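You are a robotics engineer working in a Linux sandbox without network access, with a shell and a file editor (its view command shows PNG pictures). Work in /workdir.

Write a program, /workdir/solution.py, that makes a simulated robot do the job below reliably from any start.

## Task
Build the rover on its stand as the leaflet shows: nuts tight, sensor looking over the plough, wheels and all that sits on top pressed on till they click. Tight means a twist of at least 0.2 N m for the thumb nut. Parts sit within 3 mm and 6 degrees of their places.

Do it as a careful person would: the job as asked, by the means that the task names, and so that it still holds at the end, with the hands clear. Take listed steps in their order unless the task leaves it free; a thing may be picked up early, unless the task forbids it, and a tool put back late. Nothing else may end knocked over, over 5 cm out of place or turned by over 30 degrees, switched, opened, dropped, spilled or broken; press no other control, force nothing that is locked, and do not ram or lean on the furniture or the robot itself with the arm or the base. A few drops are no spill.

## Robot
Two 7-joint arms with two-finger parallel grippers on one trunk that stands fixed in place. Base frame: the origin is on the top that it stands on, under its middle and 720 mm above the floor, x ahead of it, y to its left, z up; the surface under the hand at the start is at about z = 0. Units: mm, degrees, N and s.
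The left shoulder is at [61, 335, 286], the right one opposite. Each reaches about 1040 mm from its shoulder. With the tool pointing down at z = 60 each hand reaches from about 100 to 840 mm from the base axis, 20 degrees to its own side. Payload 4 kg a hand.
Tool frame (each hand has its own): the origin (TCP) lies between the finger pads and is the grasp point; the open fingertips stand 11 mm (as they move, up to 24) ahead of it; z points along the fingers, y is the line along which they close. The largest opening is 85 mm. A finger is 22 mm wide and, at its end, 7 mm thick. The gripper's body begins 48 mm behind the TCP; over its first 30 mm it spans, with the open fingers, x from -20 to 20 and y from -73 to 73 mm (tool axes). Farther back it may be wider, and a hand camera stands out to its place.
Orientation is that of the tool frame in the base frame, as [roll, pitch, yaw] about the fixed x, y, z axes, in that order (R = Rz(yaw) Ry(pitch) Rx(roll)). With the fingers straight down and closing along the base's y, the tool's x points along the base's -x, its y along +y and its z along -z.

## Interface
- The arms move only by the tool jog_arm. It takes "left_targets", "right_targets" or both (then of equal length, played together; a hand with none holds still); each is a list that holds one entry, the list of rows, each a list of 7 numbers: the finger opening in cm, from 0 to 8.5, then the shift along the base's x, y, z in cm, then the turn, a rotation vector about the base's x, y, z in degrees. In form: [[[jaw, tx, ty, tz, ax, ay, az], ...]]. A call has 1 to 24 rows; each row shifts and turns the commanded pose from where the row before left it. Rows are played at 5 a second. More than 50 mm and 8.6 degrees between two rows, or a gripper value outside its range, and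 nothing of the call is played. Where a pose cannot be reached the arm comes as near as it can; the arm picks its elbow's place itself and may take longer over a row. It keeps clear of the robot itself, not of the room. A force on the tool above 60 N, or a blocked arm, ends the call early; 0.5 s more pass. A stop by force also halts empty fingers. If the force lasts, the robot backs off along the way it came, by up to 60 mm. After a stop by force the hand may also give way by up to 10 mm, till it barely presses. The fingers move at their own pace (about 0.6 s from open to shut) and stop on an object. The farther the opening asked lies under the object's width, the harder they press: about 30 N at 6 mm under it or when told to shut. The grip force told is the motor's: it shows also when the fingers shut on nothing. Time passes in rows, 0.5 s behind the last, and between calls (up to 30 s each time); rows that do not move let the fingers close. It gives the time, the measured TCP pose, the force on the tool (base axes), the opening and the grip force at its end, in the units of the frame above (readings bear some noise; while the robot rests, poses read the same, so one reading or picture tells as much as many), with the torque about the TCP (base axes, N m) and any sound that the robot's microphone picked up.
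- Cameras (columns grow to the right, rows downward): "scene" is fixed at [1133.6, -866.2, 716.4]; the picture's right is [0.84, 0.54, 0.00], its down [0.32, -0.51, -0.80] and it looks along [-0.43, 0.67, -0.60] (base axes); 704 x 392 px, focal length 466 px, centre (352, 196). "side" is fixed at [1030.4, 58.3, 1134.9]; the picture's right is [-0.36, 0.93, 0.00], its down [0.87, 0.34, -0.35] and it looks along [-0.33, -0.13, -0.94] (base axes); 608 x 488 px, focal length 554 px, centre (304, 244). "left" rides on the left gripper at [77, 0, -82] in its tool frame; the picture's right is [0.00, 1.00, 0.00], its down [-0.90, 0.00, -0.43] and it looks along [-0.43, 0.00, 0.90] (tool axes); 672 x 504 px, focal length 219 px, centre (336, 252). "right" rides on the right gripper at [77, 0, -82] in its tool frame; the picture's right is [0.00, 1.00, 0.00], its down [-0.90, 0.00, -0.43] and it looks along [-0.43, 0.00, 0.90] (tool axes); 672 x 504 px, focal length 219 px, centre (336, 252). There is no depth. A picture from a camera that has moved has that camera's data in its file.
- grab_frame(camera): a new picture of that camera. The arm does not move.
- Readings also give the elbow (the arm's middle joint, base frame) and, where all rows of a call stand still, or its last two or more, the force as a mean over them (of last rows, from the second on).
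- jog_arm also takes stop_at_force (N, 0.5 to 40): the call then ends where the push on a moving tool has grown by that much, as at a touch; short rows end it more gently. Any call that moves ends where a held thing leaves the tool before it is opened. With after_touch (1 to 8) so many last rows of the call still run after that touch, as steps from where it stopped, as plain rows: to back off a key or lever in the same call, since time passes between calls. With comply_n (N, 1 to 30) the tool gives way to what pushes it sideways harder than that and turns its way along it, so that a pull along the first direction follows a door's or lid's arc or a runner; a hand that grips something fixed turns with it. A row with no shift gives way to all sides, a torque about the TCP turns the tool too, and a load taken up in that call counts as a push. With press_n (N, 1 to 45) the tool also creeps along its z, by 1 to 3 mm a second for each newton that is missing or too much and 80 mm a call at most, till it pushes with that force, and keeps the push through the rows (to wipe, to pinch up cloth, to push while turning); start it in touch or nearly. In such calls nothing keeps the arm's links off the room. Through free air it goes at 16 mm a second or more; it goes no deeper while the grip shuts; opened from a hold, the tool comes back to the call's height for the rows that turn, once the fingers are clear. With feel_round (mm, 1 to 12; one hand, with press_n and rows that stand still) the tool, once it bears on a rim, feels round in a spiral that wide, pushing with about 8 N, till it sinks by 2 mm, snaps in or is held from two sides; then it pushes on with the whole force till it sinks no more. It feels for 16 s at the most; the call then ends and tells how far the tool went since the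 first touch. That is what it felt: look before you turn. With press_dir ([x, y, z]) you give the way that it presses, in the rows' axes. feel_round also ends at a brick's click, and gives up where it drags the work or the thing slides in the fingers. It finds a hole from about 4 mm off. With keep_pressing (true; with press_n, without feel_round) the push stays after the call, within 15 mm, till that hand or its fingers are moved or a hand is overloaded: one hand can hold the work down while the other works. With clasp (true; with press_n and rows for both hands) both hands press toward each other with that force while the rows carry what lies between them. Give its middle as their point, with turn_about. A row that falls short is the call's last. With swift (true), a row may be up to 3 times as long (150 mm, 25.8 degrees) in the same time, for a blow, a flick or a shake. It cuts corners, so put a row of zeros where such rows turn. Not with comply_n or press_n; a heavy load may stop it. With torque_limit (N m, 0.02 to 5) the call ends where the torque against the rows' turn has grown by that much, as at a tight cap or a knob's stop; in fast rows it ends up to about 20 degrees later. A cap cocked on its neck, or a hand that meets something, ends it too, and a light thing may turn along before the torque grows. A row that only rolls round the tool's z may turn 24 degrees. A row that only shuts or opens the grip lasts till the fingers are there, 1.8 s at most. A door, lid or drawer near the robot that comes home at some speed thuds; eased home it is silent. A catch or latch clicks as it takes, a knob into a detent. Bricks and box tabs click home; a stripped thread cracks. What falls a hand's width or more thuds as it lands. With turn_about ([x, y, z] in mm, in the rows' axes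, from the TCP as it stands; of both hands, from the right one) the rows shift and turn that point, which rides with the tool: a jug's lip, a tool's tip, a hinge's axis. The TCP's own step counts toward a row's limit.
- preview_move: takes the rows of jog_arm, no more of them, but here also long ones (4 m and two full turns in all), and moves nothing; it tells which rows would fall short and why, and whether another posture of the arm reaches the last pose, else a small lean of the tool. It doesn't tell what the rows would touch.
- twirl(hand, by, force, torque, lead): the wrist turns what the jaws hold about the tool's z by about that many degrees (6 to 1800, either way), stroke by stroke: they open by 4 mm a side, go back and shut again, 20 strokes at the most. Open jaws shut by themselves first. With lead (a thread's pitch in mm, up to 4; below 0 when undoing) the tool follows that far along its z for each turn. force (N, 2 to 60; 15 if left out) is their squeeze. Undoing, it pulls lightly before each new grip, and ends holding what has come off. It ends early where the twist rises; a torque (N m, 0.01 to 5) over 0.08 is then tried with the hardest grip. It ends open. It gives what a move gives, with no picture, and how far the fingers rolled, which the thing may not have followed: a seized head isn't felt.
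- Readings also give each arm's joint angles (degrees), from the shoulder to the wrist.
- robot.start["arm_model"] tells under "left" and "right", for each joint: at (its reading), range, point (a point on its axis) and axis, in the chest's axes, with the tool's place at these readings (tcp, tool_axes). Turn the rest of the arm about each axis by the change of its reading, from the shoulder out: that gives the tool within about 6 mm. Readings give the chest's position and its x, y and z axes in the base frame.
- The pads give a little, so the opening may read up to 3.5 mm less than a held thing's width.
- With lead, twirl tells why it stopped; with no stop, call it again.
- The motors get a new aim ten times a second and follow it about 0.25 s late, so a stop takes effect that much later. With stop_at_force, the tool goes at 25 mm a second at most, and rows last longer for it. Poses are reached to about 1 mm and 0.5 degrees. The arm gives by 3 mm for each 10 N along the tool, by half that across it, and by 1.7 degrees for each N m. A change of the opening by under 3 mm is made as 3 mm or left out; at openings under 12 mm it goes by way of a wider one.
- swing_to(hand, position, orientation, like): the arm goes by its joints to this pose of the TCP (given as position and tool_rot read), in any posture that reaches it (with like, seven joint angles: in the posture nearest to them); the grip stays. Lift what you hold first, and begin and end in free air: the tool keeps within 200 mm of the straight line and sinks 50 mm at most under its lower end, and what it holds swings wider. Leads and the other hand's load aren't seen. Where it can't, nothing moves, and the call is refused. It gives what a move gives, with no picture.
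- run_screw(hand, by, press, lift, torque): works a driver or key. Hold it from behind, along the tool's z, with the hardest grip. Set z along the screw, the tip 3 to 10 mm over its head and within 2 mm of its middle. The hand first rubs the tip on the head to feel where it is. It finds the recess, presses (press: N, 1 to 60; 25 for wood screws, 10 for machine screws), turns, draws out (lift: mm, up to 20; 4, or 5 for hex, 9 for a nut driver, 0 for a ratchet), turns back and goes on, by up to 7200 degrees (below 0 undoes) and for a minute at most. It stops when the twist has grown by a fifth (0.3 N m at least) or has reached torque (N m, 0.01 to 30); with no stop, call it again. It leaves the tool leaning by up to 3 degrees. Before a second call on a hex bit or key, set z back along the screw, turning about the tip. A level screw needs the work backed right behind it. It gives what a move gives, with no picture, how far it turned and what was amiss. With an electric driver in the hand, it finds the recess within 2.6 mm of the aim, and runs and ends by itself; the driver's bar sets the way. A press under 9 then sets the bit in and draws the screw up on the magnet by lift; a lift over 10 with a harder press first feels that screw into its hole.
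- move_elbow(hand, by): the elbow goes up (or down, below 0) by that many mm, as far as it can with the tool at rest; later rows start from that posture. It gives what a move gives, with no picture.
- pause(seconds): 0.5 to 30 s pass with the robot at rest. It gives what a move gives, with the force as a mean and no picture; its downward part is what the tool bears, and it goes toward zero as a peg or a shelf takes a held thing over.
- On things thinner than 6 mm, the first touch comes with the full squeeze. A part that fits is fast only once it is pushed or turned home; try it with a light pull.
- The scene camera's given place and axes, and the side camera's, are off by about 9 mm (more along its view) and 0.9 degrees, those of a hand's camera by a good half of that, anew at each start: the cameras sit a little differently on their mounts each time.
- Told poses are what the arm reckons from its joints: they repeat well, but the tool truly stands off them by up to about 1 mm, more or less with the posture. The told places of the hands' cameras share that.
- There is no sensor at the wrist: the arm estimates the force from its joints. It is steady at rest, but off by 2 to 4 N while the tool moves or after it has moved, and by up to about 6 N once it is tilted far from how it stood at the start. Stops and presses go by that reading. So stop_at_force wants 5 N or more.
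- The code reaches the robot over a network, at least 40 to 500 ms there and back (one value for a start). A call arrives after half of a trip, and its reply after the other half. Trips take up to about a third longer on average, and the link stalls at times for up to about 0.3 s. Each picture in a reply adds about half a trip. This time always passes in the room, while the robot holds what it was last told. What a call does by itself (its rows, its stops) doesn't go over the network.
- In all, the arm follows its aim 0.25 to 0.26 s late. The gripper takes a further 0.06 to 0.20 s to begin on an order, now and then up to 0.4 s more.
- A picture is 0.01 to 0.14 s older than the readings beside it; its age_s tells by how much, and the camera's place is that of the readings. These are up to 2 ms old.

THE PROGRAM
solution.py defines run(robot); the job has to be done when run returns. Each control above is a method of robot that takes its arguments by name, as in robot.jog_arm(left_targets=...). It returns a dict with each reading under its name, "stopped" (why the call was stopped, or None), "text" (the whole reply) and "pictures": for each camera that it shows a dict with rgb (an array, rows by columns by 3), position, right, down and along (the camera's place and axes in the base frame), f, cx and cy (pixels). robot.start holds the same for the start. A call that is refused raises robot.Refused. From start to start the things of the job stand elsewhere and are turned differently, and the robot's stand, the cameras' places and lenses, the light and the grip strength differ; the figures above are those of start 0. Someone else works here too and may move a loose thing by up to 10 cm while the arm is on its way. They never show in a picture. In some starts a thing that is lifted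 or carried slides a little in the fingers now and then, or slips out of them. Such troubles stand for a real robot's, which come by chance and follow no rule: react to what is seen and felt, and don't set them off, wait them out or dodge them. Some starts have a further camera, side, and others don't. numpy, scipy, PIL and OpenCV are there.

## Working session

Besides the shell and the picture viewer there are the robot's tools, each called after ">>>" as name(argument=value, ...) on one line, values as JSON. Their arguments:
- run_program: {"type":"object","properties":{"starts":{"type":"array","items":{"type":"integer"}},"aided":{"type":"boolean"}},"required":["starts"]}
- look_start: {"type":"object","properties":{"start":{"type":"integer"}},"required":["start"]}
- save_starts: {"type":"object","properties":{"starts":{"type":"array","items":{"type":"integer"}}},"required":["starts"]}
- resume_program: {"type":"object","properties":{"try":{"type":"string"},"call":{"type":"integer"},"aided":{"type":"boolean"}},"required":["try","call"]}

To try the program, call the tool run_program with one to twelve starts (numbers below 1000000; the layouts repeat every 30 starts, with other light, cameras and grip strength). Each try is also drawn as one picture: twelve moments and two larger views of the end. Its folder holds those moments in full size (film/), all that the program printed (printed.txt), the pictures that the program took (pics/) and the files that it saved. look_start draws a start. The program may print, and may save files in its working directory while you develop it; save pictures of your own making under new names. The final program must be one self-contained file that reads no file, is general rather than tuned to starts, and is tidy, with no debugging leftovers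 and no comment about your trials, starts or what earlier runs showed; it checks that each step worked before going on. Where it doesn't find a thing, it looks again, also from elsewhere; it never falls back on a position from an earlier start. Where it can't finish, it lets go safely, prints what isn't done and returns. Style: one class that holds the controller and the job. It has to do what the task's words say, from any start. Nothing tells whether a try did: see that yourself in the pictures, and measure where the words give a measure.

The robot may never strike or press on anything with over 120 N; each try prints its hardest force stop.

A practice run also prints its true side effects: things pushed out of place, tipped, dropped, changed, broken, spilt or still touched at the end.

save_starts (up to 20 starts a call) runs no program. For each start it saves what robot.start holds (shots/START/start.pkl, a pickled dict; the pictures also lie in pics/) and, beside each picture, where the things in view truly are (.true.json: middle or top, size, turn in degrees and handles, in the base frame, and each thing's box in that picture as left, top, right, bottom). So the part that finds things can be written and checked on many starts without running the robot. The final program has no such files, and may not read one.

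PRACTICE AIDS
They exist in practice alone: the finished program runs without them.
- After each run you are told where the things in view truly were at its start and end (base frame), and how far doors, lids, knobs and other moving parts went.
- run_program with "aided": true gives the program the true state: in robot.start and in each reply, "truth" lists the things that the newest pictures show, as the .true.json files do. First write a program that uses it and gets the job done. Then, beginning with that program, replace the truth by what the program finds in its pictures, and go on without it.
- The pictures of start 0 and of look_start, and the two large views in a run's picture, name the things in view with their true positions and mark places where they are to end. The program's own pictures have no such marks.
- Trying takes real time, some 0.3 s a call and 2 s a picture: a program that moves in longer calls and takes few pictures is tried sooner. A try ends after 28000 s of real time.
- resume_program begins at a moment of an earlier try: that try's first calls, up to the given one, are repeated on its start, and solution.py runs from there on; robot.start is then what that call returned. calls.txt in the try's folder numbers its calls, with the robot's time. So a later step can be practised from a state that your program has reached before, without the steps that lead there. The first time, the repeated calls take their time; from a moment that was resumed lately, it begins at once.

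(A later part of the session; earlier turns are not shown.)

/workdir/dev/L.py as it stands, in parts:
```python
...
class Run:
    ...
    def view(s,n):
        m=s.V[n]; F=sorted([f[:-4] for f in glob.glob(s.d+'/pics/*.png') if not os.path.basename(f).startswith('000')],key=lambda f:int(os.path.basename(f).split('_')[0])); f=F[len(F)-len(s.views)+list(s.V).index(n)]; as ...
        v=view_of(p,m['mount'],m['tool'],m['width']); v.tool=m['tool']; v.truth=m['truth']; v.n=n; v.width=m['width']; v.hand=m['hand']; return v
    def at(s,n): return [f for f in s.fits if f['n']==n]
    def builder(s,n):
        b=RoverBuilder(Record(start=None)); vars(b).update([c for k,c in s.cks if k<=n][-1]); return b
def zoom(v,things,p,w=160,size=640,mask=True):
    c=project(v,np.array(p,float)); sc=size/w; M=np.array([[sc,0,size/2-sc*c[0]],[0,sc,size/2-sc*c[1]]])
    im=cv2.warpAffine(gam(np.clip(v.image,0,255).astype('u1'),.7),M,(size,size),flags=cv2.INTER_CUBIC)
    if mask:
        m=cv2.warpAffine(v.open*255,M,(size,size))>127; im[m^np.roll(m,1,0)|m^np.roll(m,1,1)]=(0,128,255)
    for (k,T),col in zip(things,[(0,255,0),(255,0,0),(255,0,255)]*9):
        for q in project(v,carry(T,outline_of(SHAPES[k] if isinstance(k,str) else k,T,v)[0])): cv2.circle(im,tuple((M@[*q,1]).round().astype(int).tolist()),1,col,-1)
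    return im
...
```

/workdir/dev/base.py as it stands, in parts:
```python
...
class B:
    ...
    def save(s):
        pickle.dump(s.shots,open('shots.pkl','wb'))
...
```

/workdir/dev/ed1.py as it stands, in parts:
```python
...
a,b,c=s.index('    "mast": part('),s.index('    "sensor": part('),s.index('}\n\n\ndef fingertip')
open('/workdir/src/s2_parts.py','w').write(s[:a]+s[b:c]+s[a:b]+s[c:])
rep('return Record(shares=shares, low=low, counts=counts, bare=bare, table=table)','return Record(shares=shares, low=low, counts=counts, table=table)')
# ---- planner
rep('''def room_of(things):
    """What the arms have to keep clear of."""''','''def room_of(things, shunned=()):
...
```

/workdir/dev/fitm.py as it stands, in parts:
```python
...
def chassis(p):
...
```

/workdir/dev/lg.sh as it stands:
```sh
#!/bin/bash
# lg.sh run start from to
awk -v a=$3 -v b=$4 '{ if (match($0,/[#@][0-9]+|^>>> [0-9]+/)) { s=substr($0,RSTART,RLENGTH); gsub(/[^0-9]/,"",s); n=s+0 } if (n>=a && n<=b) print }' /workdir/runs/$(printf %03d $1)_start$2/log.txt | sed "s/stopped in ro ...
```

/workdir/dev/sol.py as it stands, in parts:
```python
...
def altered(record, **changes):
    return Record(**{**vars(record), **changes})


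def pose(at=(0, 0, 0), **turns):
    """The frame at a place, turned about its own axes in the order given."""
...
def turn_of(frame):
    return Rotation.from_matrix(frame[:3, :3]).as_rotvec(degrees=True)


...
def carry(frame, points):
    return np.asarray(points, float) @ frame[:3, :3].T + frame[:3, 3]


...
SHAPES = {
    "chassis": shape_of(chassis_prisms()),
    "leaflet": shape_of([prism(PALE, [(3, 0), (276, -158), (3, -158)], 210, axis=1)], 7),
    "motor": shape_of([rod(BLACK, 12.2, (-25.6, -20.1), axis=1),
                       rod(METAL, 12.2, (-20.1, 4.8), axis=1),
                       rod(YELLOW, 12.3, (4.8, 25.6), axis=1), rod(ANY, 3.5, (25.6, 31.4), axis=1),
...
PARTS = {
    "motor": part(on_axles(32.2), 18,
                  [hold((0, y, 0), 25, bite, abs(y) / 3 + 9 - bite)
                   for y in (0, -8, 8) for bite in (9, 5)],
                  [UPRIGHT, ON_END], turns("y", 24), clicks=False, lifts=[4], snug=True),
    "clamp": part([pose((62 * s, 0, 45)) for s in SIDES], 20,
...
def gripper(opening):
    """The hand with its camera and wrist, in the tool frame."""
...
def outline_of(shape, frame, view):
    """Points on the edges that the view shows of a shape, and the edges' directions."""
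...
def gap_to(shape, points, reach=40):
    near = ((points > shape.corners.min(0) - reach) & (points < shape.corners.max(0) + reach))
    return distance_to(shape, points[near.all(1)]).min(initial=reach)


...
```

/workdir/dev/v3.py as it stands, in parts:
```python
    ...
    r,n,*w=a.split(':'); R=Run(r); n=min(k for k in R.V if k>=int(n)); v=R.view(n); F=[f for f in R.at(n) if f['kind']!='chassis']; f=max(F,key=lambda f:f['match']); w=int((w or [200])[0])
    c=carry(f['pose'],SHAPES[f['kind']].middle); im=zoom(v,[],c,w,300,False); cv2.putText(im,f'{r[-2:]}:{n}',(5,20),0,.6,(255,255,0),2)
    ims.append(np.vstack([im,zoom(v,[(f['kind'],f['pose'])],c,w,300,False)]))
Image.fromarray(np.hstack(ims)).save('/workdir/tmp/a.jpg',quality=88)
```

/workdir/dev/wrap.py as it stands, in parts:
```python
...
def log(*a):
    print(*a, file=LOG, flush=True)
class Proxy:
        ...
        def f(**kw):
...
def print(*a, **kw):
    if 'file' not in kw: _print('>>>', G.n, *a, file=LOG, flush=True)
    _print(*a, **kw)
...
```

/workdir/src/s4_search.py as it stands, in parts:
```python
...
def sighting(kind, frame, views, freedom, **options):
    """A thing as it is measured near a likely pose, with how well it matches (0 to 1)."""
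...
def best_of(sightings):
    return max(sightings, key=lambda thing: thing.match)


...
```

```bash
cd /workdir/dev && for r in ../runs/0{19,20,21,22}_start*; do echo -n "$(basename $r): "; grep -a "sensor from" $r/log.txt | sed 's/.*\] \(left\|right\)/\1/' | tr '\n' ';' | cut -c1-170; echo -n "    "; awk '/@[0-9]+ .*sensor from/{f=1} /@[0-9]+ .*mast from/{f=0} f&&/push #/{n++} f&&/HEARD|snap|click/{h++} END{print n+0, "pushes", h+0, "heard"}' $r/log.txt; done
```

```text
019_start23: left cost 30 lean 12/45 w44 open 60/60 r0+0 TABLE;left cost 34 lean 0/57 w44 open 60/60 r0+0 TABLE;right cost 19 lean 54/3 w44 open 60/60 r0+57 SEAT;
    6 pushes 1 heard
019_start24: left cost 10 lean 12/35 w20.6 open 37/37 r0+24 TABLE;right cost 25 lean 12/12 w44 open 54/60 r1+0 TABLE;left cost 21 lean 54/46 w44 open 60/60 r0+47 TABLE;
    0 pushes 1 heard
019_start25: right cost 14 lean 47/8 w44 open 60/60 r0+57 SEAT;right cost 20 lean 12/31 w44 open 60/60 r0+57 SEAT;right cost 20 lean 12/6 w44 open 60/60 r0+0 TABLE;right cost 18 lean 
    44 pushes 1 heard
019_start28: left cost 19 lean 12/12 w44 open 60/60 r0+0 TABLE;left cost 24 lean 33/33 w44 open 60/60 r0+57 SEAT;
    9 pushes 1 heard
019_start29: right cost 4 lean 12/12 w44 open 60/60 r0+57 SEAT;
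    7 pushes 1 heard
019_start30: left cost 31 lean 54/3 w44 open 60/60 r0+0 TABLE;left cost 17 lean 33/45 w20.6 open 37/37 r0+24 TABLE;right cost 13 lean 47/7 w44 open 60/60 r0+57 SEAT;
    6 pushes 1 heard
019_start31: left cost 28 lean 24/33 w44 open 60/60 r0+0 TABLE;right cost 18 lean 40/17 w44 open 60/60 r0+57 SEAT;
    9 pushes 1 heard
020_start32: right cost 37 lean 0/57 w44 open 60/60 r0+0 TABLE;right cost 14 lean 47/10 w44 open 60/60 r0+57 SEAT;
    41 pushes 5 heard
020_start33: right cost 2 lean 0/0 w44 open 60/60 r0+57 SEAT;
    6 pushes 1 heard
020_start34: left cost 14 lean 24/40 w20.6 open 37/37 r0+24 TABLE;right cost 19 lean 12/21 w44 open 60/60 r0+0 TABLE;left cost 16 lean 47/10 w44 open 60/60 r0+57 SEAT;
    6 pushes 1 heard
020_start35: left cost 38 lean 12/45 w44 open 60/60 r0+0 TABLE;right cost 22 lean 33/24 w44 open 60/60 r0+57 SEAT;
    6 pushes 1 heard
020_start36: right cost 3 lean 12/12 w44 open 60/60 r0+57 SEAT;
    6 pushes 1 heard
020_start37: left cost 14 lean 24/24 w44 open 60/60 r0+57 SEAT;
    7 pushes 1 heard
020_start38: left cost 10 lean 12/45 w44 open 60/60 r0+24 TABLE;left cost 22 lean 12/21 w44 open 60/60 r0+0 TABLE;right cost 18 lean 40/17 w44 open 60/60 r0+57 SEAT;
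    6 pushes 1 heard
021_start39: right cost 1 lean 0/0 DRAG;left cost 21 lean 12/2 w44 open 54/60 r0+0 TABLE;right cost 18 lean 40/17 w44 open 60/60 r0+57 SEAT;
    33 pushes 5 heard
021_start40: left cost 23 lean 24/33 w44 open 60/60 r0+0 TABLE;right cost 14 lean 47/10 w44 open 60/60 r0+57 SEAT;
    7 pushes 1 heard
021_start49: right cost 4 lean 0/0 w44 open 60/60 r0+57 SEAT;
    6 pushes 1 heard
021_start50: right cost 8 lean 0/0 w44 open 60/60 r0+57 SEAT;
    6 pushes 1 heard
021_start54: left cost 13 lean 12/35 w20.6 open 31/37 r0+24 TABLE;right cost 17 lean 1/0 w44 open 60/60 r0+0 TABLE;left cost 16 lean 47/10 w44 open 60/60 r0+57 SEAT;
    6 pushes 1 heard
021_start55: right cost 5 lean 12/12 w44 open 60/60 r0+57 SEAT;
    3 pushes 1 heard
021_start66: right cost 3 lean 12/12 w44 open 60/60 r0+57 SEAT;
    6 pushes 1 heard
022_start41: left cost 26 lean 12/45 w44 open 60/60 r0+0 TABLE;right cost 16 lean 47/10 w44 open 60/60 r0+57 SEAT;
    16 pushes 1 heard
022_start42: left cost 39 lean 0/57 w44 open 60/54 r0+0 TABLE;right cost 16 lean 47/10 w44 open 60/60 r0+57 SEAT;
    19 pushes 0 heard
022_start43: right cost 23 lean 24/33 w44 open 60/60 r0+0 TABLE;right cost 14 lean 47/8 w44 open 60/60 r0+57 SEAT;
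    70 pushes 4 heard
022_start44: left cost 1 lean 0/0 w44 open 60/60 r0+57 SEAT;
    6 pushes 1 heard
022_start45: right cost 29 lean 0/57 w44 open 60/60 r0+0 TABLE;right cost 14 lean 47/10 w44 open 60/60 r0+57 SEAT;right cost 20 lean 33/22 w44 open 60/60 r0+57 SEAT;
    23 pushes 1 heard
022_start46: left cost 33 lean 0/0 w20.6 open 37/37 r3+0 TABLE;left cost 28 lean 61/43 w20.6 open 37/31 r0+24 TABLE;left cost 18 lean 0/3 w44 open 60/60 r0+0 TABLE;right cost 16 lean 
    13 pushes 1 heard
022_start47: left cost 18 lean 24/57 w44 open 60/60 r0+24 TABLE;left cost 19 lean 12/21 w44 open 60/60 r0+0 TABLE;right cost 16 lean 47/10 w44 open 60/60 r0+57 SEAT;
    6 pushes 1 heard
```

```bash
cd /workdir/dev && cat > sn.sh <<'E'
#!/bin/bash
# condensed sensor seat log
for r in "$@"; do echo "== $r"; awk '/@[0-9]+ .*sensor from.*SEAT/{f=1} /@[0-9]+ .*(mast from|TABLE)/{f=0} f' ../runs/$r/log.txt | awk '/push #/{n++; if(n==1)first=$0; last=$0; next} {if(n){print first; if(n>1)print "   ..." n last; n=0}; print}' | grep -av "REFUSED\|rover #\|is_seated" | sed "s/stopped in row [0-9]* ([a-z]* hand)://; s/jog_arm //; s/measure_load/ld/; s/^ *//; s/'//g; s/stop_at_force/stop/; s/-0\.0/0/g; s/\([ [|]\)0\.0/\10/g; s/the force on the.*/force/; s/sensor: sensor from//; s/ t[0-9.]* / /;s/ w 4[0-9.]*//" | awk '{ if ($1=="ld" && p==$2) next; p=($1=="ld")?$2:""; print }' | cut -c1-130 | head -${N:-12}; done
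E
chmod +x sn.sh; N=9 ./sn.sh 020_start32 021_start39 019_start25 022_start41 022_start43 022_start45 022_start46 020_start34 021_start40 022_start47 021_start49
```

```text
== 020_start32
@604  [600.  149.    1.8] to [ 739.5 -149.2   35.2] right cost 14 lean 47/10 w44 open 60/60 r0+57 SEAT
approach #608 sensor 0.68 [0.2 2.1 0|-0.1 0 0.3] 
ld #620 sensor 0.61 [-1.4 0.6 0|-0.1 0.7 0.1] 
ld #623 sensor 0.52 [-1.3 0.3 -0.1|-0.1 0.2 0.1] 
#627 {stop: 6} off [-0.9 0.1 12.6|0.2 -0.6 0.3] F [-0.1, 0.7, 1.4]  force
#628 {press_n: 12, feel_round: 3} off [0.1 0.6 8.0|-0.5 0.8 -1.2] F [-0.5, 0.6, 0]  it sank and bears  
push #629 [0.5 0.7 7.3|-0.5 1.1 -1.4] [-2.0, 0, 3.7]  
...9   push #637 [0.8 0.7 2.1|-0.2 1.2 -1.6] [0.3, 0.9, 2.9]  
== 021_start39
@599  [427.   -6.8   1.8] to [ 688.2 -199.7   35.2] right cost 18 lean 40/17 w44 open 60/60 r0+57 SEAT
approach #604 sensor 0.60 [0.5 -1.4 0|-0.1 0 -0.2] 
ld #616 sensor 0.63 [-0.3 -0.2 0|0.2 -0.4 -0.2] 
ld #619 sensor 0.60 [-1.5 0 -0.2|0.1 1.4 -0.1] 
#623 {stop: 6} off [0.8 -1.7 12.7|-0.4 -0.4 -0.8] F [-0.6, 0.8, 0.9]  force
#624 {press_n: 12, feel_round: 3} off [0.8 -1.7 6.7|-0.2 0.5 -0.2] F [-0.5, 1.3, 1.8]  it sank and bears  
push #625 [0.1 -0.1 6.7|-0.1 0.6 0.6] [-2.8, 0.8, 5.9]  
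...8   push #632 [0.3 0.3 2.0|0 1.0 0.3] [0.4, 0.7, 0.7]  
== 019_start25
@730  [356.7 258.3   0.6] to [ 690.5 -150.6   35.2] right cost 14 lean 47/8 w44 open 60/60 r0+57 SEAT
approach #734 sensor 0.36 [-1.4 0.3 0|-0.1 -0.1 0.5] 
ld #746 sensor 0.21 [3.5 0 0.1|0 -0.3 0] 
ld #749 sensor 0.27 [-0.1 -0.1 0|0 0.2 0] 
#753 {stop: 6} off [-0.9 -1.3 10.3|-0.1 0.2 -0.8] F [0.2, -0.8, 2.5]  force
#754 {press_n: 12, feel_round: 3} off [4.3 -3.3 1.0|-0.2 -0.7 -1.0] F [-0.5, -0.2, 2.2]  it sank and bears  
push #755 [5.2 -2.3 1.3|0 -0.7 -0.1] [-2.6, -0.8, 6.3]  
...20   push #774 [5.9 -1.6 -4.1|0 -0.5 -0.1] [0.3, -0.7, -0.7]  
ld #775 sensor 0.34 [1.8 0 0.1|0.1 -0.1 -0.1] 
== 022_start41
@634  [613.  104.2   1.8] to [ 739.9 -148.8   35.2] right cost 16 lean 47/10 w44 open 60/60 r0+57 SEAT
approach #640 sensor 0.56 [-4.3 -3.4 0|0 0 -0.3] 
ld #660 sensor 0.62 [-3.0 0.6 -0.1|0 -0.5 0] 
ld #663 sensor 0.60 [0.5 0.1 0.1|0.1 0.8 -0.1] 
#667 {stop: 6} off [-1.8 1.9 13.6|-0.1 -0.4 0.2] F [-2.4, -1.2, -1.2]  force
#668 {press_n: 12, feel_round: 3} off [-1.7 1.1 8.9|-0.8 -0.7 -0.1] F [-0.8, -0.5, -0.4]  it sank and bears  
push #669 [-0.8 -1.0 8.7|-0.7 -0.5 -0.6] [-1.9, -0.7, 2.3]  
...16   push #684 [0 -1.0 0.3|-0.5 -0.7 -0.5] [-1.2, -1.9, -1.3]  
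== 022_start43
@647  [406.9 222.9  -0.1] to [ 739.  -149.8   35.2] right cost 14 lean 47/8 w44 open 60/60 r0+57 SEAT
approach #651 sensor 0.68 [-0.6 0 0|-0.1 -0.1 0] 
ld #663 sensor 0.59 [-0.6 0 -0.1|0.1 1.0 -0.1] 
ld #666 sensor 0.40 [0.2 -0.1 0|0.1 0.7 0] 
SWUNG #666 [9.8 -0.4 -7.0|0.4 6.4 -0.3]
#670 {stop: 6} off [1.8 -0.7 7.9|0.1 -0.6 -0.1] F [3.3, -1.4, 1.5]  force
#671 {press_n: 12, feel_round: 3} off [4.4 -12.9 7.2|0.1 -0.8 -0.2] F [-0.7, 4.4, 6.5] None  
push #672 [4.6 -12.5 7.4|0.2 -0.6 -0.3] [-3.3, 3.4, 9.6]  
...17   push #688 [4.3 -11.5 7.3|0.2 -0.3 -0.2] [-1.9, 1.4, 7.5]  
== 022_start45
@583  [407.  223.1   1.8] to [ 739.5 -149.8   35.2] right cost 14 lean 47/10 w44 open 60/60 r0+57 SEAT
approach #587 sensor 0.67 [-0.6 0.8 0|-0.1 -0.1 -0.6] 
ld #599 sensor 0.60 [-0.7 0.2 0|-0.1 0.3 0.1] 
ld #602 sensor 0.43 [0.3 0.2 0.1|0 0.9 0] 
#606 {stop: 6} off [1.0 -0.1 8.1|0 -0.4 0.1] F [-0.2, 1.9, 2.1]  force
#607 {press_n: 12, feel_round: 3} off [1.1 -0.6 7.6|-0.3 -1.6 0.3] F [4.1, 0.1, 8.0] None  
push #608 [0.8 -0.6 7.7|-0.4 -1.0 -0.5] [-0.2, -2.1, 12.0]  
...16   push #623 [1.3 0.2 4.7|-0.2 -1.2 -0.5] [2.3, -1.6, 9.3]  
ld #624 sensor 0.49 [-3.5 0 -0.1|0.1 -0.1 -0.1] 
== 022_start46
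@619  [420.  288.9   1.8] to [ 689.  -149.5   35.2] right cost 16 lean 54/3 w44 open 60/60 r0+57 SEAT
approach #624 sensor 0.64 [0.4 -1.6 0|-0.1 0 0.6] 
ld #650 sensor 0.57 [-1.6 0.8 0|0 0.6 0] 
ld #653 sensor 0.54 [-0.3 0.2 0|0 1.0 0] 
#657 {stop: 6} off [-0.2 0.4 9.2|0.1 -0.3 -0.3] F [2.0, -0.2, -1.8]  force
#658 {press_n: 12, feel_round: 3} off [-0.1 -0.2 6.8|2.0 -2.3 -0.6] F [-0.2, 0.1, -1.2]  it sank and bears  
push #659 [0.1 -0.1 6.2|1.9 -2.3 -0.3] [-1.9, -0.5, 3.1]  
...13   push #671 [1.5 0.1 1.3|1.7 -2.6 -0.6] [1.3, -1.4, 1.0]  
== 020_start34
@744  [ 420.  -238.2    1.8] to [689.2 200.2  35.2] left cost 16 lean 47/10 w44 open 60/60 r0+57 SEAT
approach #749 sensor 0.44 [-0.4 -2.0 0|0 0 0.4] 
ld #769 sensor 0.47 [-0.2 0.3 0|0 -0.5 0.1] 
ld #772 sensor 0.52 [-0.3 0.3 -0.1|0 -0.1 0.1] 
#776 {stop: 6} off [1.1 -1.1 14.5|0.1 0 -0.4] F [0.8, -1.0, 3.2]  force
#777 {press_n: 12, feel_round: 3} off [-1.3 -1.5 6.2|-0.2 -0.6 -0.5] F [1.2, 0.9, 3.5]  it sank and bears   
push #778 [-2.7 -0.4 5.6|-0.2 -0.7 0.1] [-0.2, 1.1, 6.2]  
...6   push #783 [-2.7 -0.3 1.3|-0.1 -0.5 0] [1.6, -0.3, 4.2]  
== 021_start40
@580  [407.  143.    1.8] to [ 739.1 -150.    35.2] right cost 14 lean 47/10 w44 open 60/60 r0+57 SEAT
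approach #586 sensor 0.65 [-1.3 1.0 0|0 0 0] 
ld #598 sensor 0.63 [1.7 0.4 -0.1|0 0 0] 
ld #601 sensor 0.58 [0.3 0.2 0.1|0 0.1 0.1] 
#605 {stop: 6} off [0.3 -0.4 14.4|-0.1 0.1 0.2] F [-3.2, -0.9, -0.4]  force
#606 {press_n: 12, feel_round: 3} off [-0.6 -1.0 6.8|0.3 -0.6 0.2] F [-1.3, -0.2, 0.3]  it sank and bears  
push #607 [-1.2 -0.9 6.3|0.3 -0.7 0] [-2.6, -0.7, 3.6]  
...7   push #613 [-1.2 -0.8 1.9|0.2 -0.5 0] [-1.1, 0.2, 1.1]  
== 022_start47
@617  [613.   63.6   1.8] to [ 739.7 -149.4   35.2] right cost 16 lean 47/10 w44 open 60/60 r0+57 SEAT
approach #622 sensor 0.71 [1.7 0.6 0|0 0 -0.1] 
ld #647 sensor 0.52 [-2.7 1.2 0.1|-0.1 0.1 0.1] 
ld #650 sensor 0.48 [0.8 0.3 0|-0.1 1.2 0.2] 
#654 {stop: 6} off [0.1 -0.3 11.8|0.1 -0.5 -0.1] F [-0.4, 0.8, 0.6]  force
#655 {press_n: 12, feel_round: 3} off [0.2 -0.3 6.4|-1.0 0.5 -0.8] F [-2.2, -1.4, 2.1]  it sank and bears  
push #656 [0.6 0.1 6.4|-1.0 0.6 -0.4] [-3.5, -1.6, 5.2]  
...6   push #661 [0.5 -0.1 1.6|-0.8 0.9 -0.5] [-1.3, -1.7, 1.3]  
== 021_start49
@600  [393.2 173.2  -1.1] to [ 688.1 -150.    35.2] right cost 4 lean 0/0 w44 open 60/60 r0+57 SEAT
approach #603 sensor 0.65 [0.9 0.8 0|0 0 -0.8] 
ld #615 sensor 0.50 [2.5 -0.4 0.1|0 -0.1 -0.1] 
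ld #618 sensor 0.32 [1.6 0.3 0.2|0.1 -0.1 0] 
#622 {stop: 6} off [2.6 1.6 13.0|0 0.1 0.3] F [0.6, -1.6, 1.7]  force
#623 {press_n: 12, feel_round: 3} off [-1.3 1.9 4.2|-0.2 -0.6 0] F [-0.3, -0.7, 2.4]  it sank and bears  
push #624 [-3.3 0.3 3.7|-0.2 -0.8 -0.3] [-1.9, -1.2, 6.5]  
...6   push #629 [-3.2 0.6 -0.8|0 -0.6 -0.3] [0.6, -1.4, 2.0]  
```

```bash
cd /workdir/dev && ./lg.sh 22 45 583 680 140 | grep -v "rover #" | head -90
```

```text
@583 t1253.6 sensor: sensor from [407.  223.1   1.8] to [ 739.5 -149.8   35.2] right cost 14 lean 47/10 w44 open 60/60 r0+57 SEAT
approach #587 sensor 0.67 [-0.6 0.8 0|-0.1 -0.1 -0.6] 
ld #599 sensor 0.60 [-0.7 0.2 0|-0.1 0.3 0.1] 
ld #602 sensor 0.43 [0.3 0.2 0.1|0 0.9 0] 
#606 t1283.2 {stop: 6} off [1.0 -0.1 8.1|0 -0.4 0.1] F [-0.2, 1.9, 2.1] w 43.9  force
#607 t1300.4 {press_n: 12, feel_round: 3} off [1.1 -0.6 7.6|-0.3 -1.6 0.3] F [4.1, 0.1, 8.0] w 43.9 None  
push #608 [0.8 -0.6 7.7|-0.4 -1.0 -0.5] [-0.2, -2.1, 12.0]  
push #609 [1.0 -0.5 7.7|-0.3 -1.7 0] [-1.8, -0.9, 15.8]  
push #610 [1.1 -0.4 7.6|-0.3 -1.4 0.2] [-3.4, -0.4, 18.6]  
push #611 [1.1 -0.4 7.5|-0.1 -1.6 0.4] [-4.4, -0.3, 22.0]  
push #612 [1.1 -0.3 7.5|-0.1 -1.3 0.5] [-3.7, -0.5, 24.5]  
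push #613 [1.3 -0.3 7.5|-0.1 -1.8 0.4] [-5.8, 0.7, 26.0]  
push #614 [1.4 -0.3 7.4|-0.1 -1.5 0.4] [-5.5, 1.7, 29.7]  
push #615 [1.8 -0.1 7.3|-0.1 -1.8 0.4] [-4.6, 1.2, 30.7]  
push #616 [1.8 -0.2 7.2|-0.3 -1.7 0.1] [-3.6, 2.4, 33.3]  
push #617 [2.0 0.2 6.7|1.0 -1.7 0.2] [-1.6, 2.5, 32.7]  
push #618 [2.3 -0.6 5.6|-1.5 -1.8 0.2] [-2.7, 2.5, 30.1]  
push #619 [2.1 -0.2 5.0|-0.5 -1.5 0] [-1.7, 2.9, 30.0]  
push #620 [1.8 -0.1 5.0|-0.3 -0.6 0] [0.9, 2.4, 28.9]  
push #621 [2.5 -0.3 4.6|-0.2 -2.9 0] [-1.8, 1.3, 28.1]  
push #622 [2.2 -0.2 4.6|-0.2 -1.8 0] [-3.7, 1.4, 29.0]  
push #623 [1.3 0.2 4.7|-0.2 -1.2 -0.5] [2.3, -1.6, 9.3]  
ld #624 sensor 0.49 [-3.5 0 -0.1|0.1 -0.1 -0.1] 
SWUNG #624 [17.2 -0.1 -9.0|0.3 31.1 -0.2]
ld #627 sensor 0.62 [0.3 0.2 0|0.1 0.2 -0.1] 
>>> 627 Trying again: the sensor sits badly in the fingers.
ld #630 sensor 0.40 [0.9 0 0|-0.2 0.1 0.2] 
SWUNG #630 [-26.6 0.2 11.6|-0.1 -38.1 0.2]
#633 t1331.8 {stop: 5} off [-332.4 374.3 -31.5|22.6 53.7 -41.8] F [-5.8, -0.1, 3.4] w 43.9  force
review #643 R1 v3 6s: sensor 0.62 [420 211   9] r0+2
@643 t1349.3 sensor: sensor from [407.  224.1   0.6] to [ 739.5 -149.8   35.2] right cost 20 lean 33/22 w44 open 60/60 r0+57 SEAT
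approach #646 sensor 0.63 [-0.9 0.7 0|0 0 0.2] 
ld #658 sensor 0.63 [1.1 0.1 0.1|0 0.1 0.1] 
ld #661 sensor 0.67 [0.1 0.3 0.1|0 0.1 0.1] 
#665 t1385.2 {stop: 6} off [-0.9 0.7 11.6|-0.2 0 -0.1] F [0.1, 2.8, 2.3] w 43.9  force
#666 t1387.9 {press_n: 12, feel_round: 3} off [-0.7 0.3 5.5|-0.1 -0.7 -0.2] F [0, 2.5, 1.9] w 43.9  it sank and bears  
push #667 [-0.8 -0.3 4.5|-0.1 -0.9 -0.2] [-2.1, 2.0, 5.7]  
push #668 [-0.7 -0.2 4.5|-0.2 -1.1 -0.2] [-2.7, 1.1, 7.7]  
push #669 [-0.8 -0.2 4.5|-0.1 -0.9 -0.3] [-3.3, 1.1, 10.6]  
push #670 [-0.8 -0.2 4.1|-0.1 -0.9 -0.3] [-4.6, 0.7, 12.8]  
push #671 [-0.7 -0.2 3.5|0.1 -1.0 0.2] [-4.7, 0.9, 14.4]  
push #672 [-0.7 0 -0.1|0.1 -0.7 -0.5] [-0.5, 1.6, 12.4]  snap
push #673 [-0.7 -0.1 -0.1|-0.1 -0.5 -0.3] [-0.2, 2.1, 1.3]  
is_seated #677 sensor 0.64 [-0.3 0.1 0.5|0.3 0 -0.5] 
@677 t1398.3 mast: mast from [594.9 262.7  -1.6] to [ 543.3 -150.1   27. ] left cost 3 lean 0/0 w4 open 20/20 r0+94 SEAT
```

```bash
cd /workdir/dev && cat > v4.py <<'E'
from L import *
# raw zooms, big
ims=[]
for a in sys.argv[1:]:
    r,n,*w=a.split(':'); R=Run(r); n=min(k for k in R.V if k>=int(n)); v=R.view(n); F=[f for f in R.at(n) if f['kind']!='chassis']; f=F[0]; w=int((w or [200])[0])
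    c=carry(f['pose'],SHAPES[f['kind']].middle); v.image=255*(v.image/255)**0.7
    im=zoom(v,[],c,w,400,False); cv2.putText(im,f'{r[-2:]}:{n}',(5,20),0,.6,(255,255,0),2)
    ch=[('chassis',g['pose']) for g in R.at(n) if g['kind']=='chassis']
    ims.append(np.vstack([im,zoom(v,[(f['kind'],f['pose'])]+ch,c,w,400,False)]))
Image.fromarray(np.hstack(ims)).save('/workdir/tmp/a.jpg',quality=88)
E
python v4.py 022_start45:599:150 022_start45:602:150 022_start45:624:150 022_start42:715:150
```

```text
(no output)
```

View /workdir/tmp/a.jpg

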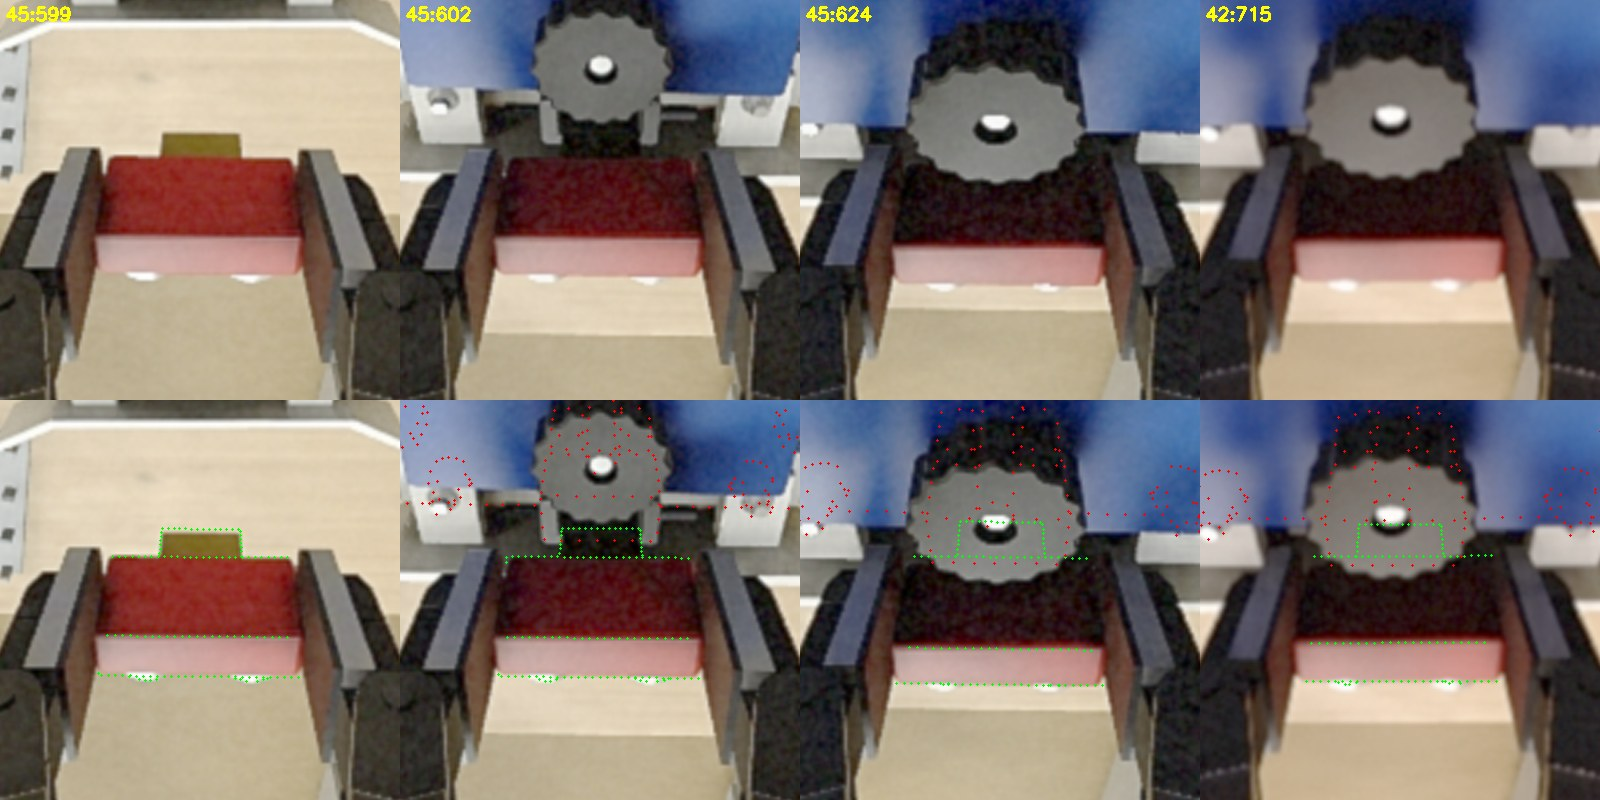

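```bash
cd /workdir/dev && cat > t41.py <<'E'
from L import *
for r,n in [('022_start45',602),('022_start42',690),('022_start43',663),('022_start41',663),('022_start46',653),('022_start47',650),('021_start40',601),('020_start32',623),('020_start34',772),('022_start45',661),('021_start49',618),('021_start39',619)]:
    R=Run(r); T=R.V[n]['tool']; f=[f for f in R.at(n) if f['kind']=='sensor'][0]; fr=inv(T)@f['pose']; b=R.builder(n)
    tool=PARTS['sensor'].seats[0]@inv(fr); g=gripper(44)
    C=carry(tool,g.prisms[3].corners); C=C[np.argsort(C[:,2])][:4]
    o=''
    for t in b.built+[b.chassis]:
        S=SHAPES[t.kind]; P=np.vstack([S.points]+[S.starts+S.runs*k for k in np.linspace(0,1,30)])
        d=gap_to(g,carry(inv(b.chassis.pose@tool)@t.pose,P))
        if d<10: o+=f' {t.kind} {d:.1f}'
    print(r,n,'tcp',tool[:3,3].round(1),'z',tool[:3,2].round(2),'x',tool[:3,0].round(1),'tips',C[[0,2]][:,[0,2]].round(1).tolist(),o)
E
python t41.py
```

```text
022_start45 602 tcp [88.5 -0.4 77.7] z [ 0.2  -0.   -0.98] x [-1.  -0.  -0.2] tips [[82.0, 54.2], [103.6, 58.5]]  motor 9.5 motor 9.7 clamp 1.1 nut 9.4 plough 9.7 chassis 5.8
022_start42 690 tcp [87.7 -0.1 77.6] z [ 0.19  0.   -0.98] x [-1.   0.  -0.2] tips [[81.0, 54.0], [102.6, 58.1]]  motor 8.6 motor 8.6 clamp 0.3 nut 9.4 chassis 6.2
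022_start43 663 tcp [88.9 -0.  77.9] z [ 0.16  0.   -0.99] x [-1.   0.  -0.2] tips [[81.5, 54.6], [103.2, 58.0]]  motor 8.9 motor 9.0 clamp 1.1 nut 9.9 chassis 6.3
022_start41 663 tcp [86.8 -0.7 77.6] z [ 0.18  0.   -0.98] x [-1.   0.  -0.2] tips [[79.8, 54.0], [101.5, 57.9]]  motor 7.5 motor 7.6 clamp -0.8 nut 8.7 chassis 5.8
022_start46 653 tcp [89.2 -0.9 79.2] z [ 0.08 -0.   -1.  ] x [-1.   0.  -0.1] tips [[80.0, 56.5], [101.9, 58.3]]  motor 7.9 motor 8.0 clamp 0.5 nut 9.5 chassis 7.2
022_start47 650 tcp [86.9 -1.4 77.5] z [ 0.2  -0.   -0.98] x [-1.  -0.  -0.2] tips [[80.5, 53.9], [102.1, 58.3]]  motor 8.2 motor 8.0 clamp -0.5 nut 8.1 chassis 5.6
021_start40 601 tcp [87.4  0.6 77.7] z [ 0.17 -0.   -0.99] x [1.  0.  0.2] tips [[80.3, 54.3], [102.0, 58.0]]  motor 8.0 motor 7.9 clamp -0.2 nut 9.0 chassis 5.9
020_start32 623 tcp [84.9 -0.8 77.8] z [ 0.21 -0.01 -0.98] x [-1.  -0.  -0.2] tips [[79.0, 54.2], [100.5, 58.9]]  motor 7.1 motor 6.8 clamp -2.1 nut 8.1 chassis 6.3
020_start34 772 tcp [89.6  0.6 77.8] z [ 0.18 -0.   -0.98] x [1.  0.  0.2] tips [[82.7, 54.3], [104.4, 58.3]]  clamp 2.1 nut 9.7 plough 9.0 chassis 5.7
022_start45 661 tcp [85.   0.3 75.1] z [ 0.38  0.   -0.93] x [0.9 0.  0.4] tips [[83.0, 50.7], [103.3, 59.0]]  motor 8.8 motor 8.9 clamp -0.9 nut 8.3 plough 8.9 chassis 5.9
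021_start49 618 tcp [94.   0.  77.3] z [ 0. -0. -1.] x [ 1. -0.  0.] tips [[83.1, 55.3], [105.1, 55.4]]  motor 9.4 motor 9.4 clamp 4.0 plough 9.8 chassis 6.2
021_start39 619 tcp [85.   0.2 75. ] z [ 0.31  0.   -0.95] x [-1.   0.  -0.3] tips [[81.2, 50.7], [102.2, 57.4]]  motor 8.5 motor 8.9 clamp -1.6 nut 8.3 chassis 5.9
```

```bash
cd /workdir/dev; grep -n "DOUBTFUL, " ../src/s4_search.py | head -2; grep -n "^def sighting" -A22 ../src/s4_search.py; cat > t42.py <<'E'
from L import *
import re
for d in sorted(glob.glob('/workdir/runs/02[12]_start*'))+['/workdir/runs/020_start34']:
    ns=[int(x) for x in re.findall(r'SWUNG #(\d+)',open(d+'/log.txt').read())][:4] if '020_' not in d else [204,207]
    if not ns: continue
    R=Run(d.split('/')[-1]); print(d.split('/')[-1])
    for n in ns:
        F=[f for f in R.at(n) if f['by']=='measure_load']
        v=R.view(n); v=altered(v,screens=F[0]['screens']); T=v.tool; k=F[0]['kind']
        s=best_of([sighting(k,T@pose(y=a)@inv(T)@F[0]['prior'],[v],(4,1,4,1,8,1),axes=T) for a in (-30,-15,15,30)])
        m=pose(SHAPES[k].middle); A=inv(T)@F[0]['prior']@m; B=inv(T)@s.pose@m; C=inv(T)@F[1]['pose']@m
        cnt=lambda P:len(outline_of(SHAPES[k],P,v)[0])
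        print(f"  #{n} {k} plain {F[0]['match']:.2f} n{cnt(F[0]['pose'])} slid {F[1]['match']:.2f} n{cnt(F[1]['pose'])} {(C-A)[:3,3].round(0)} {turn_of(C@inv(A))[1]:.0f} swung {s.match:.2f} n{cnt(s.pose)} {(B-A)[:3,3].round(0)} {turn_of(B@inv(A))[1]:.0f}")
E
python t42.py
```

```text
23:DOUBTFUL, FAIR, SURE, CERTAIN = 0.25, 0.33, 0.42, 0.55
147:def sighting(kind, frame, views, freedom, **options):
148-    """A thing as it is measured near a likely pose, with how well it matches (0 to 1)."""
149-    frame, edges = fit(SHAPES[kind], frame, views, freedom, **options)
150-    reverse = frame @ pose(z=180)
151-    if kind == "wheel" and cap_shown(reverse, views) > cap_shown(frame, views) + 0.05:
152-        frame, edges = fit(SHAPES[kind], reverse, views, freedom, **options)
153-    colours = colour_match(SHAPES[kind], frame, views)
154-    return Record(kind=kind, pose=frame, edges=edges, match=edges * min(1, 0.2 + 1.2 * colours),
155-                  lost=False, studied=False)
156-
157-
158-def reverse_of(thing, views, margin=0.03):
159-    """A part that looks much the same the other way round, sighted so if that suits it better."""
160-    if thing.kind in REVERSES and thing.match > DOUBTFUL:
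161-        rival = sighting(thing.kind, thing.pose @ REVERSES[thing.kind], views, (4, 4, 1, 1, 1, 5))
162-        if rival.match > thing.match + margin:
163-            return rival
164-    return None
165-
166-
167-def best_of(sightings):
168-    return max(sightings, key=lambda thing: thing.match)
169-
022_start41
  #598 plough plain 0.47 n264 slid 0.63 n199 [ 2.  0. -4.] -9 swung 0.40 n238 [-1. -0. -8.] -15
022_start42
  #251 nut plain 0.19 n75 slid 0.31 n82 [-3. -1.  3.] -24 swung 0.27 n86 [-3. -1.  3.] -23
  #321 nut plain 0.24 n73 slid 0.40 n80 [-1. -1.  3.] -23 swung 0.28 n72 [ 3. -0. -3.] 10
  #715 sensor plain 0.48 n66 slid 0.52 n65 [-0.  0. -1.] -1 swung 0.74 n57 [11. -0.  0.] 34
  #722 sensor plain 0.24 n84 slid 0.63 n115 [-2. -0. -6.] 7 swung 0.66 n122 [-16.   1.   3.] -41
022_start43
  #481 battery plain 0.27 n269 slid 0.36 n348 [ 6. -1. -5.] 12 swung 0.36 n352 [ 6. -1. -1.] 17
  #484 battery plain 0.29 n346 slid 0.68 n275 [-7.  2.  8.] -11 swung 0.42 n226 [-4.  0. -1.] -15
  #666 sensor plain 0.40 n122 slid 0.50 n105 [ 8. -0. -6.] 6 swung 0.41 n110 [ 5. -0. -3.] 6
  #720 sensor plain 0.56 n69 slid 0.61 n66 [ 2.  0. -2.] 1 swung 0.78 n57 [12. -0. -0.] 34
022_start45
  #624 sensor plain 0.49 n62 slid 0.54 n59 [-1. -0. -2.] 0 swung 0.80 n26 [ 9. -0. -2.] 31
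  #630 sensor plain 0.40 n108 slid 0.46 n83 [-6. -0. -3.] 2 swung 0.60 n122 [-16.   0.   3.] -38
020_start34
  #204 motor plain 0.24 n167 slid 0.24 n150 [-2. -0. -7.] -0 swung 0.65 n106 [18.  0.  2.] 39
  #207 motor plain 0.26 n165 slid 0.41 n143 [ 5. -0. -3.] 7 swung 0.71 n55 [19.  0.  5.] 37
```

```bash
cd /workdir/dev && cat > t43.py <<'E'
from L import *
tot=0
for d in sorted(glob.glob('/workdir/runs/019_start*')+glob.glob('/workdir/runs/02[012]_start*')):
    R=Run(d.split('/')[-1]); ns=[n for n in R.V if any(f['by']=='measure_load' for f in R.at(n))]; tot+=len(ns)
    for i,n in enumerate(ns):
        F=[f for f in R.at(n) if f['by']=='measure_load']
        if len(F)<2 or F[1]['match']-F[0]['match']<0.08: continue
        if d.endswith(('022_start42','022_start43')) and n>722: continue
        T=R.V[n]['tool']; k=F[0]['kind']; m=pose(SHAPES[k].middle); A=inv(T)@F[0]['pose']@m; C=inv(T)@F[1]['pose']@m
        nx=''
        if i+1<len(ns) and ns[i+1]-n<12:
            H=[f for f in R.at(ns[i+1]) if f['by']=='measure_load']; T2=R.V[ns[i+1]]['tool']
            nx=f"next {H[0]['match']:.2f}/{H[1]['match']:.2f} {(inv(T2)@(H[1]['pose']-H[1]['prior'])@m)[[0,2],3].round(0)}"
        print(f"{d[-11:]} #{n} {k} {F[0]['match']:.2f}/{F[1]['match']:.2f} {(C-A)[[0,2],3].round(0)} {turn_of(C@inv(A))[1]:.0f} {nx}".replace('start','').replace('. ',' '))
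print(tot)
E
python t43.py
```

```text
019_23 #207 nut 0.27/0.38 [-1  1.] 3 next 0.36/0.36 [-0 -0.]
019_23 #240 nut 0.25/0.33 [-1  1.] 3 next 0.34/0.34 [-0 -0.]
019_23 #475 controller 0.58/0.67 [-7  5.] -9 next 0.67/0.68 [-0  1.]
019_23 #503 controller 0.48/0.68 [ 9 -7.] 10 next 0.74/0.74 [0 0.]
019_23 #658 sensor 0.64/0.73 [ 0 -1.] -1 
019_24 #285 nut 0.46/0.55 [-0  0.] 3 next 0.47/0.54 [ 1 -1.]
019_24 #514 controller 0.55/0.70 [-2  2.] -1 next 0.66/0.69 [-1  1.]
019_24 #556 plough 0.51/0.76 [-0  3.] -3 next 0.80/0.81 [ 0 -0.]
019_25 #217 clamp 0.54/0.74 [-1  2.] -3 
019_25 #265 nut 0.20/0.29 [0 0.] 4 next 0.37/0.35 [-1  1.]
019_25 #629 battery 0.58/0.66 [-1 -0.] 4 
019_25 #746 sensor 0.21/0.36 [-10  -3.] -4 next 0.27/0.28 [-0  1.]
019_25 #781 sensor 0.28/0.42 [-1  4.] 20 
019_25 #805 sensor 0.28/0.55 [ 1 -1.] 20 
019_25 #835 sensor 0.43/0.68 [ 1 -3.] -4 
019_28 #171 motor 0.29/0.58 [ 1 -3.] 10 next 0.57/0.56 [ 0 -0.]
019_28 #278 nut 0.28/0.37 [-0  1.] 4 next 0.40/0.41 [-0 -0.]
019_28 #1115 controller 0.62/0.74 [-1  1.] 1 next 0.73/0.74 [ 1 -1.]
019_28 #1221 sensor 0.61/0.72 [ 1 -2.] -2 
019_29 #66 motor 0.51/0.59 [ 1 -1.] 0 next 0.63/0.63 [-1  1.]
019_29 #191 clamp 0.48/0.70 [-1  3.] 3 
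019_29 #381 wheel 0.44/0.59 [-2  3.] 2 next 0.60/0.60 [-0  0.]
019_29 #614 sensor 0.39/0.66 [-4  7.] -1 next 0.58/0.60 [ 1 -1.]
019_30 #231 nut 0.29/0.41 [-1  1.] 4 next 0.43/0.43 [-0 -0.]
019_30 #522 controller 0.48/0.57 [-1  1.] -1 
019_31 #326 wheel 0.51/0.66 [-1  2.] 1 next 0.64/0.64 [-1 -0.]
019_31 #425 battery 0.43/0.69 [6 4.] 0 next 0.70/0.71 [-0 -0.]
019_31 #554 sensor 0.42/0.59 [-4  5.] -1 
020_32 #620 sensor 0.61/0.69 [-1  1.] 1 next 0.52/0.61 [ 0 -2.]
020_32 #623 sensor 0.52/0.61 [ 2 -2.] 0 
020_32 #660 mast 0.31/0.52 [-2  3.] 0 
020_33 #276 nut 0.38/0.51 [-1  1.] 3 next 0.52/0.60 [ 1 -1.]
020_33 #281 nut 0.52/0.60 [ 1 -1.] 3 
020_33 #407 battery 0.38/0.46 [-1  1.] -1 
020_33 #520 controller 0.60/0.70 [-1  1.] 1 next 0.70/0.67 [ 1 -1.]
020_33 #618 mast 0.35/0.63 [-2  4.] -0 next 0.60/0.60 [0 0.]
020_34 #40 motor 0.48/0.64 [-2  3.] -1 next 0.57/0.60 [-1 -0.]
020_34 #171 motor 0.25/0.54 [-2  6.] 3 next 0.43/0.44 [-0 -0.]
020_34 #207 motor 0.26/0.41 [ 5 -3.] 7 next 0.31/0.33 [-1  1.]
020_34 #339 clamp 0.46/0.55 [-2  2.] -2 
020_34 #358 nut 0.27/0.44 [-1  2.] 4 next 0.38/0.39 [-0 -1.]
020_34 #366 nut 0.37/0.46 [ 0 -0.] 5 
020_34 #394 nut 0.38/0.55 [-2  3.] 1 
020_34 #416 nut 0.39/0.49 [ 0 -0.] 5 next 0.40/0.46 [-2  2.]
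020_34 #425 nut 0.39/0.51 [-1  1.] 3 
020_34 #485 wheel 0.39/0.53 [ 2 -2.] -0 next 0.50/0.50 [ 0 -0.]
020_34 #644 controller 0.38/0.68 [-3  7.] -8 next 0.64/0.66 [ 1 -1.]
020_35 #620 sensor 0.68/0.79 [ 1 -1.] -4 
020_36 #127 motor 0.40/0.49 [-1  2.] -2 next 0.49/0.47 [-0  0.]
020_36 #181 clamp 0.48/0.71 [-0  2.] -2 next 0.77/0.78 [ 0 -0.]
020_36 #208 nut 0.24/0.39 [-1  1.] 3 next 0.41/0.41 [ 0 -1.]
020_36 #244 nut 0.43/0.53 [-0  1.] 3 
020_36 #274 nut 0.30/0.38 [-0  0.] 5 
020_36 #311 wheel 0.50/0.58 [-1  1.] 1 next 0.55/0.55 [-0 -0.]
020_36 #495 wheel 0.48/0.61 [-2  2.] -1 
020_36 #516 wheel 0.41/0.57 [-1  1.] 2 
020_36 #571 battery 0.45/0.54 [-2  2.] -1 next 0.55/0.54 [ 1 -1.]
020_36 #644 controller 0.56/0.68 [-2  2.] -1 next 0.71/0.71 [ 1 -1.]
020_37 #40 motor 0.55/0.69 [-2  2.] -1 next 0.68/0.69 [-0  1.]
020_37 #358 nut 0.36/0.45 [-1  1.] 3 next 0.49/0.47 [ 0 -1.]
020_37 #391 wheel 0.23/0.52 [ 7 -5.] 1 next 0.54/0.55 [ 0 -0.]
020_37 #557 plough 0.59/0.71 [ 0 -3.] -2 
020_38 #42 motor 0.41/0.60 [-1  2.] 0 next 0.36/0.38 [ 2 -2.]
020_38 #293 nut 0.29/0.38 [-1  1.] -14 
020_38 #482 battery 0.35/0.57 [-1  5.] 2 next 0.55/0.56 [-0 -1.]
020_38 #770 mast 0.35/0.52 [-1  1.] 0 
021_39 #520 controller 0.58/0.68 [-1  2.] 1 next 0.69/0.70 [ 0 -1.]
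021_39 #594 sensor 0.40/0.60 [-1  3.] 3 
021_40 #66 motor 0.47/0.65 [-2  3.] -2 next 0.60/0.60 [0 0.]
021_40 #94 motor 0.58/0.77 [ 2 -2.] 1 next 0.71/0.73 [-0  1.]
021_40 #160 clamp 0.51/0.65 [-2  2.] -1 next 0.68/0.64 [-1  0.]
021_40 #187 clamp 0.59/0.69 [-1  1.] 1 next 0.70/0.70 [ 0 -0.]
021_40 #230 nut 0.32/0.51 [-2  4.] 4 next 0.52/0.53 [-0  0.]
021_40 #265 nut 0.44/0.53 [ 0 -1.] 4 next 0.52/0.51 [0 0.]
021_40 #335 wheel 0.40/0.61 [-2  4.] 2 next 0.50/0.50 [-0 -1.]
021_40 #446 battery 0.62/0.73 [-1  1.] -1 
021_40 #496 controller 0.65/0.77 [-1  2.] 1 next 0.79/0.79 [ 0 -1.]
021_49 #583 plough 0.43/0.57 [ 1 -6.] -4 next 0.64/0.70 [0 2.]
021_49 #618 sensor 0.32/0.55 [-6  7.] -2 
021_50 #466 battery 0.20/0.39 [1 1.] 5 next 0.46/0.66 [-3  3.]
021_50 #469 battery 0.46/0.66 [-2  3.] -4 
021_50 #627 sensor 0.61/0.69 [-2  2.] 0 next 0.71/0.71 [-0 -0.]
021_54 #265 nut 0.32/0.42 [-1  1.] 5 next 0.36/0.40 [ 0 -0.]
021_54 #489 controller 0.34/0.47 [-5  4.] -3 next 0.48/0.57 [ 1 -1.]
021_54 #492 controller 0.48/0.57 [ 1 -1.] 2 
021_54 #562 sensor 0.46/0.61 [-2  3.] 3 
021_54 #661 mast 0.44/0.55 [-1  4.] 1 
021_55 #222 nut 0.27/0.38 [-0  0.] 3 next 0.37/0.36 [ 1 -1.]
021_66 #203 nut 0.38/0.47 [-1  2.] 2 next 0.48/0.49 [ 1 -1.]
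021_66 #259 nut 0.40/0.50 [-1  2.] 1 next 0.41/0.40 [-1  1.]
022_41 #268 nut 0.37/0.56 [-0  1.] 4 next 0.54/0.52 [-0 -0.]
022_41 #329 nut 0.31/0.40 [-1  1.] 5 next 0.47/0.47 [0 0.]
022_41 #556 controller 0.59/0.67 [-2  2.] -1 next 0.59/0.62 [-0 -1.]
022_41 #598 plough 0.47/0.63 [ 2 -4.] -7 
022_41 #629 sensor 0.27/0.38 [-3  4.] -0 
022_41 #707 mast 0.42/0.62 [-3  2.] 3 
022_42 #251 nut 0.19/0.31 [-2  3.] -24 next 0.41/0.51 [ 1 -1.]
022_42 #254 nut 0.41/0.51 [ 0 -1.] -4 next 0.52/0.51 [0 0.]
022_42 #321 nut 0.24/0.40 [-2  3.] -23 next 0.32/0.38 [-0 -2.]
022_42 #586 controller 0.65/0.75 [-3  3.] -3 next 0.68/0.69 [ 1 -1.]
022_42 #690 sensor 0.44/0.54 [ 7 -6.] 4 
022_42 #718 sensor 0.43/0.73 [-2  3.] 1 next 0.24/0.63 [-2 -6.]
022_42 #722 sensor 0.24/0.63 [-2 -6.] 7 next 0.50/0.49 [-1 -1.]
022_43 #481 battery 0.27/0.36 [ 3 -6.] 12 next 0.29/0.68 [-7  8.]
022_43 #484 battery 0.29/0.68 [-7  8.] -11 
022_43 #592 controller 0.55/0.69 [-1  2.] 1 next 0.71/0.71 [1 0.]
022_43 #666 sensor 0.40/0.50 [ 8 -6.] 6 
022_44 #123 motor 0.43/0.57 [-2  2.] -1 next 0.56/0.58 [ 0 -1.]
022_44 #211 nut 0.44/0.54 [-1  2.] 2 next 0.37/0.38 [ 0 -0.]
022_44 #246 nut 0.29/0.37 [-0  1.] 5 next 0.40/0.39 [ 0 -0.]
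022_44 #539 sensor 0.49/0.58 [-1  1.] -2 next 0.55/0.58 [1 0.]
022_45 #45 motor 0.57/0.66 [ 2 -2.] 1 
022_45 #602 sensor 0.43/0.53 [ 7 -5.] 4 
022_46 #182 clamp 0.64/0.74 [-0  1.] -1 next 0.79/0.77 [-1 -0.]
022_46 #562 sensor 0.62/0.71 [-1  2.] 1 
022_46 #614 sensor 0.66/0.76 [-2  2.] -1 
022_47 #39 motor 0.46/0.64 [ 2 -2.] 1 next 0.67/0.69 [-0  0.]
022_47 #99 motor 0.61/0.74 [-1  1.] -0 next 0.67/0.70 [-1  1.]
022_47 #188 clamp 0.48/0.59 [-1  2.] -2 next 0.62/0.62 [-0 -0.]
022_47 #383 wheel 0.43/0.51 [-1  2.] 1 next 0.49/0.50 [-1  1.]
022_47 #551 plough 0.68/0.76 [-1  2.] 0 
1509
```

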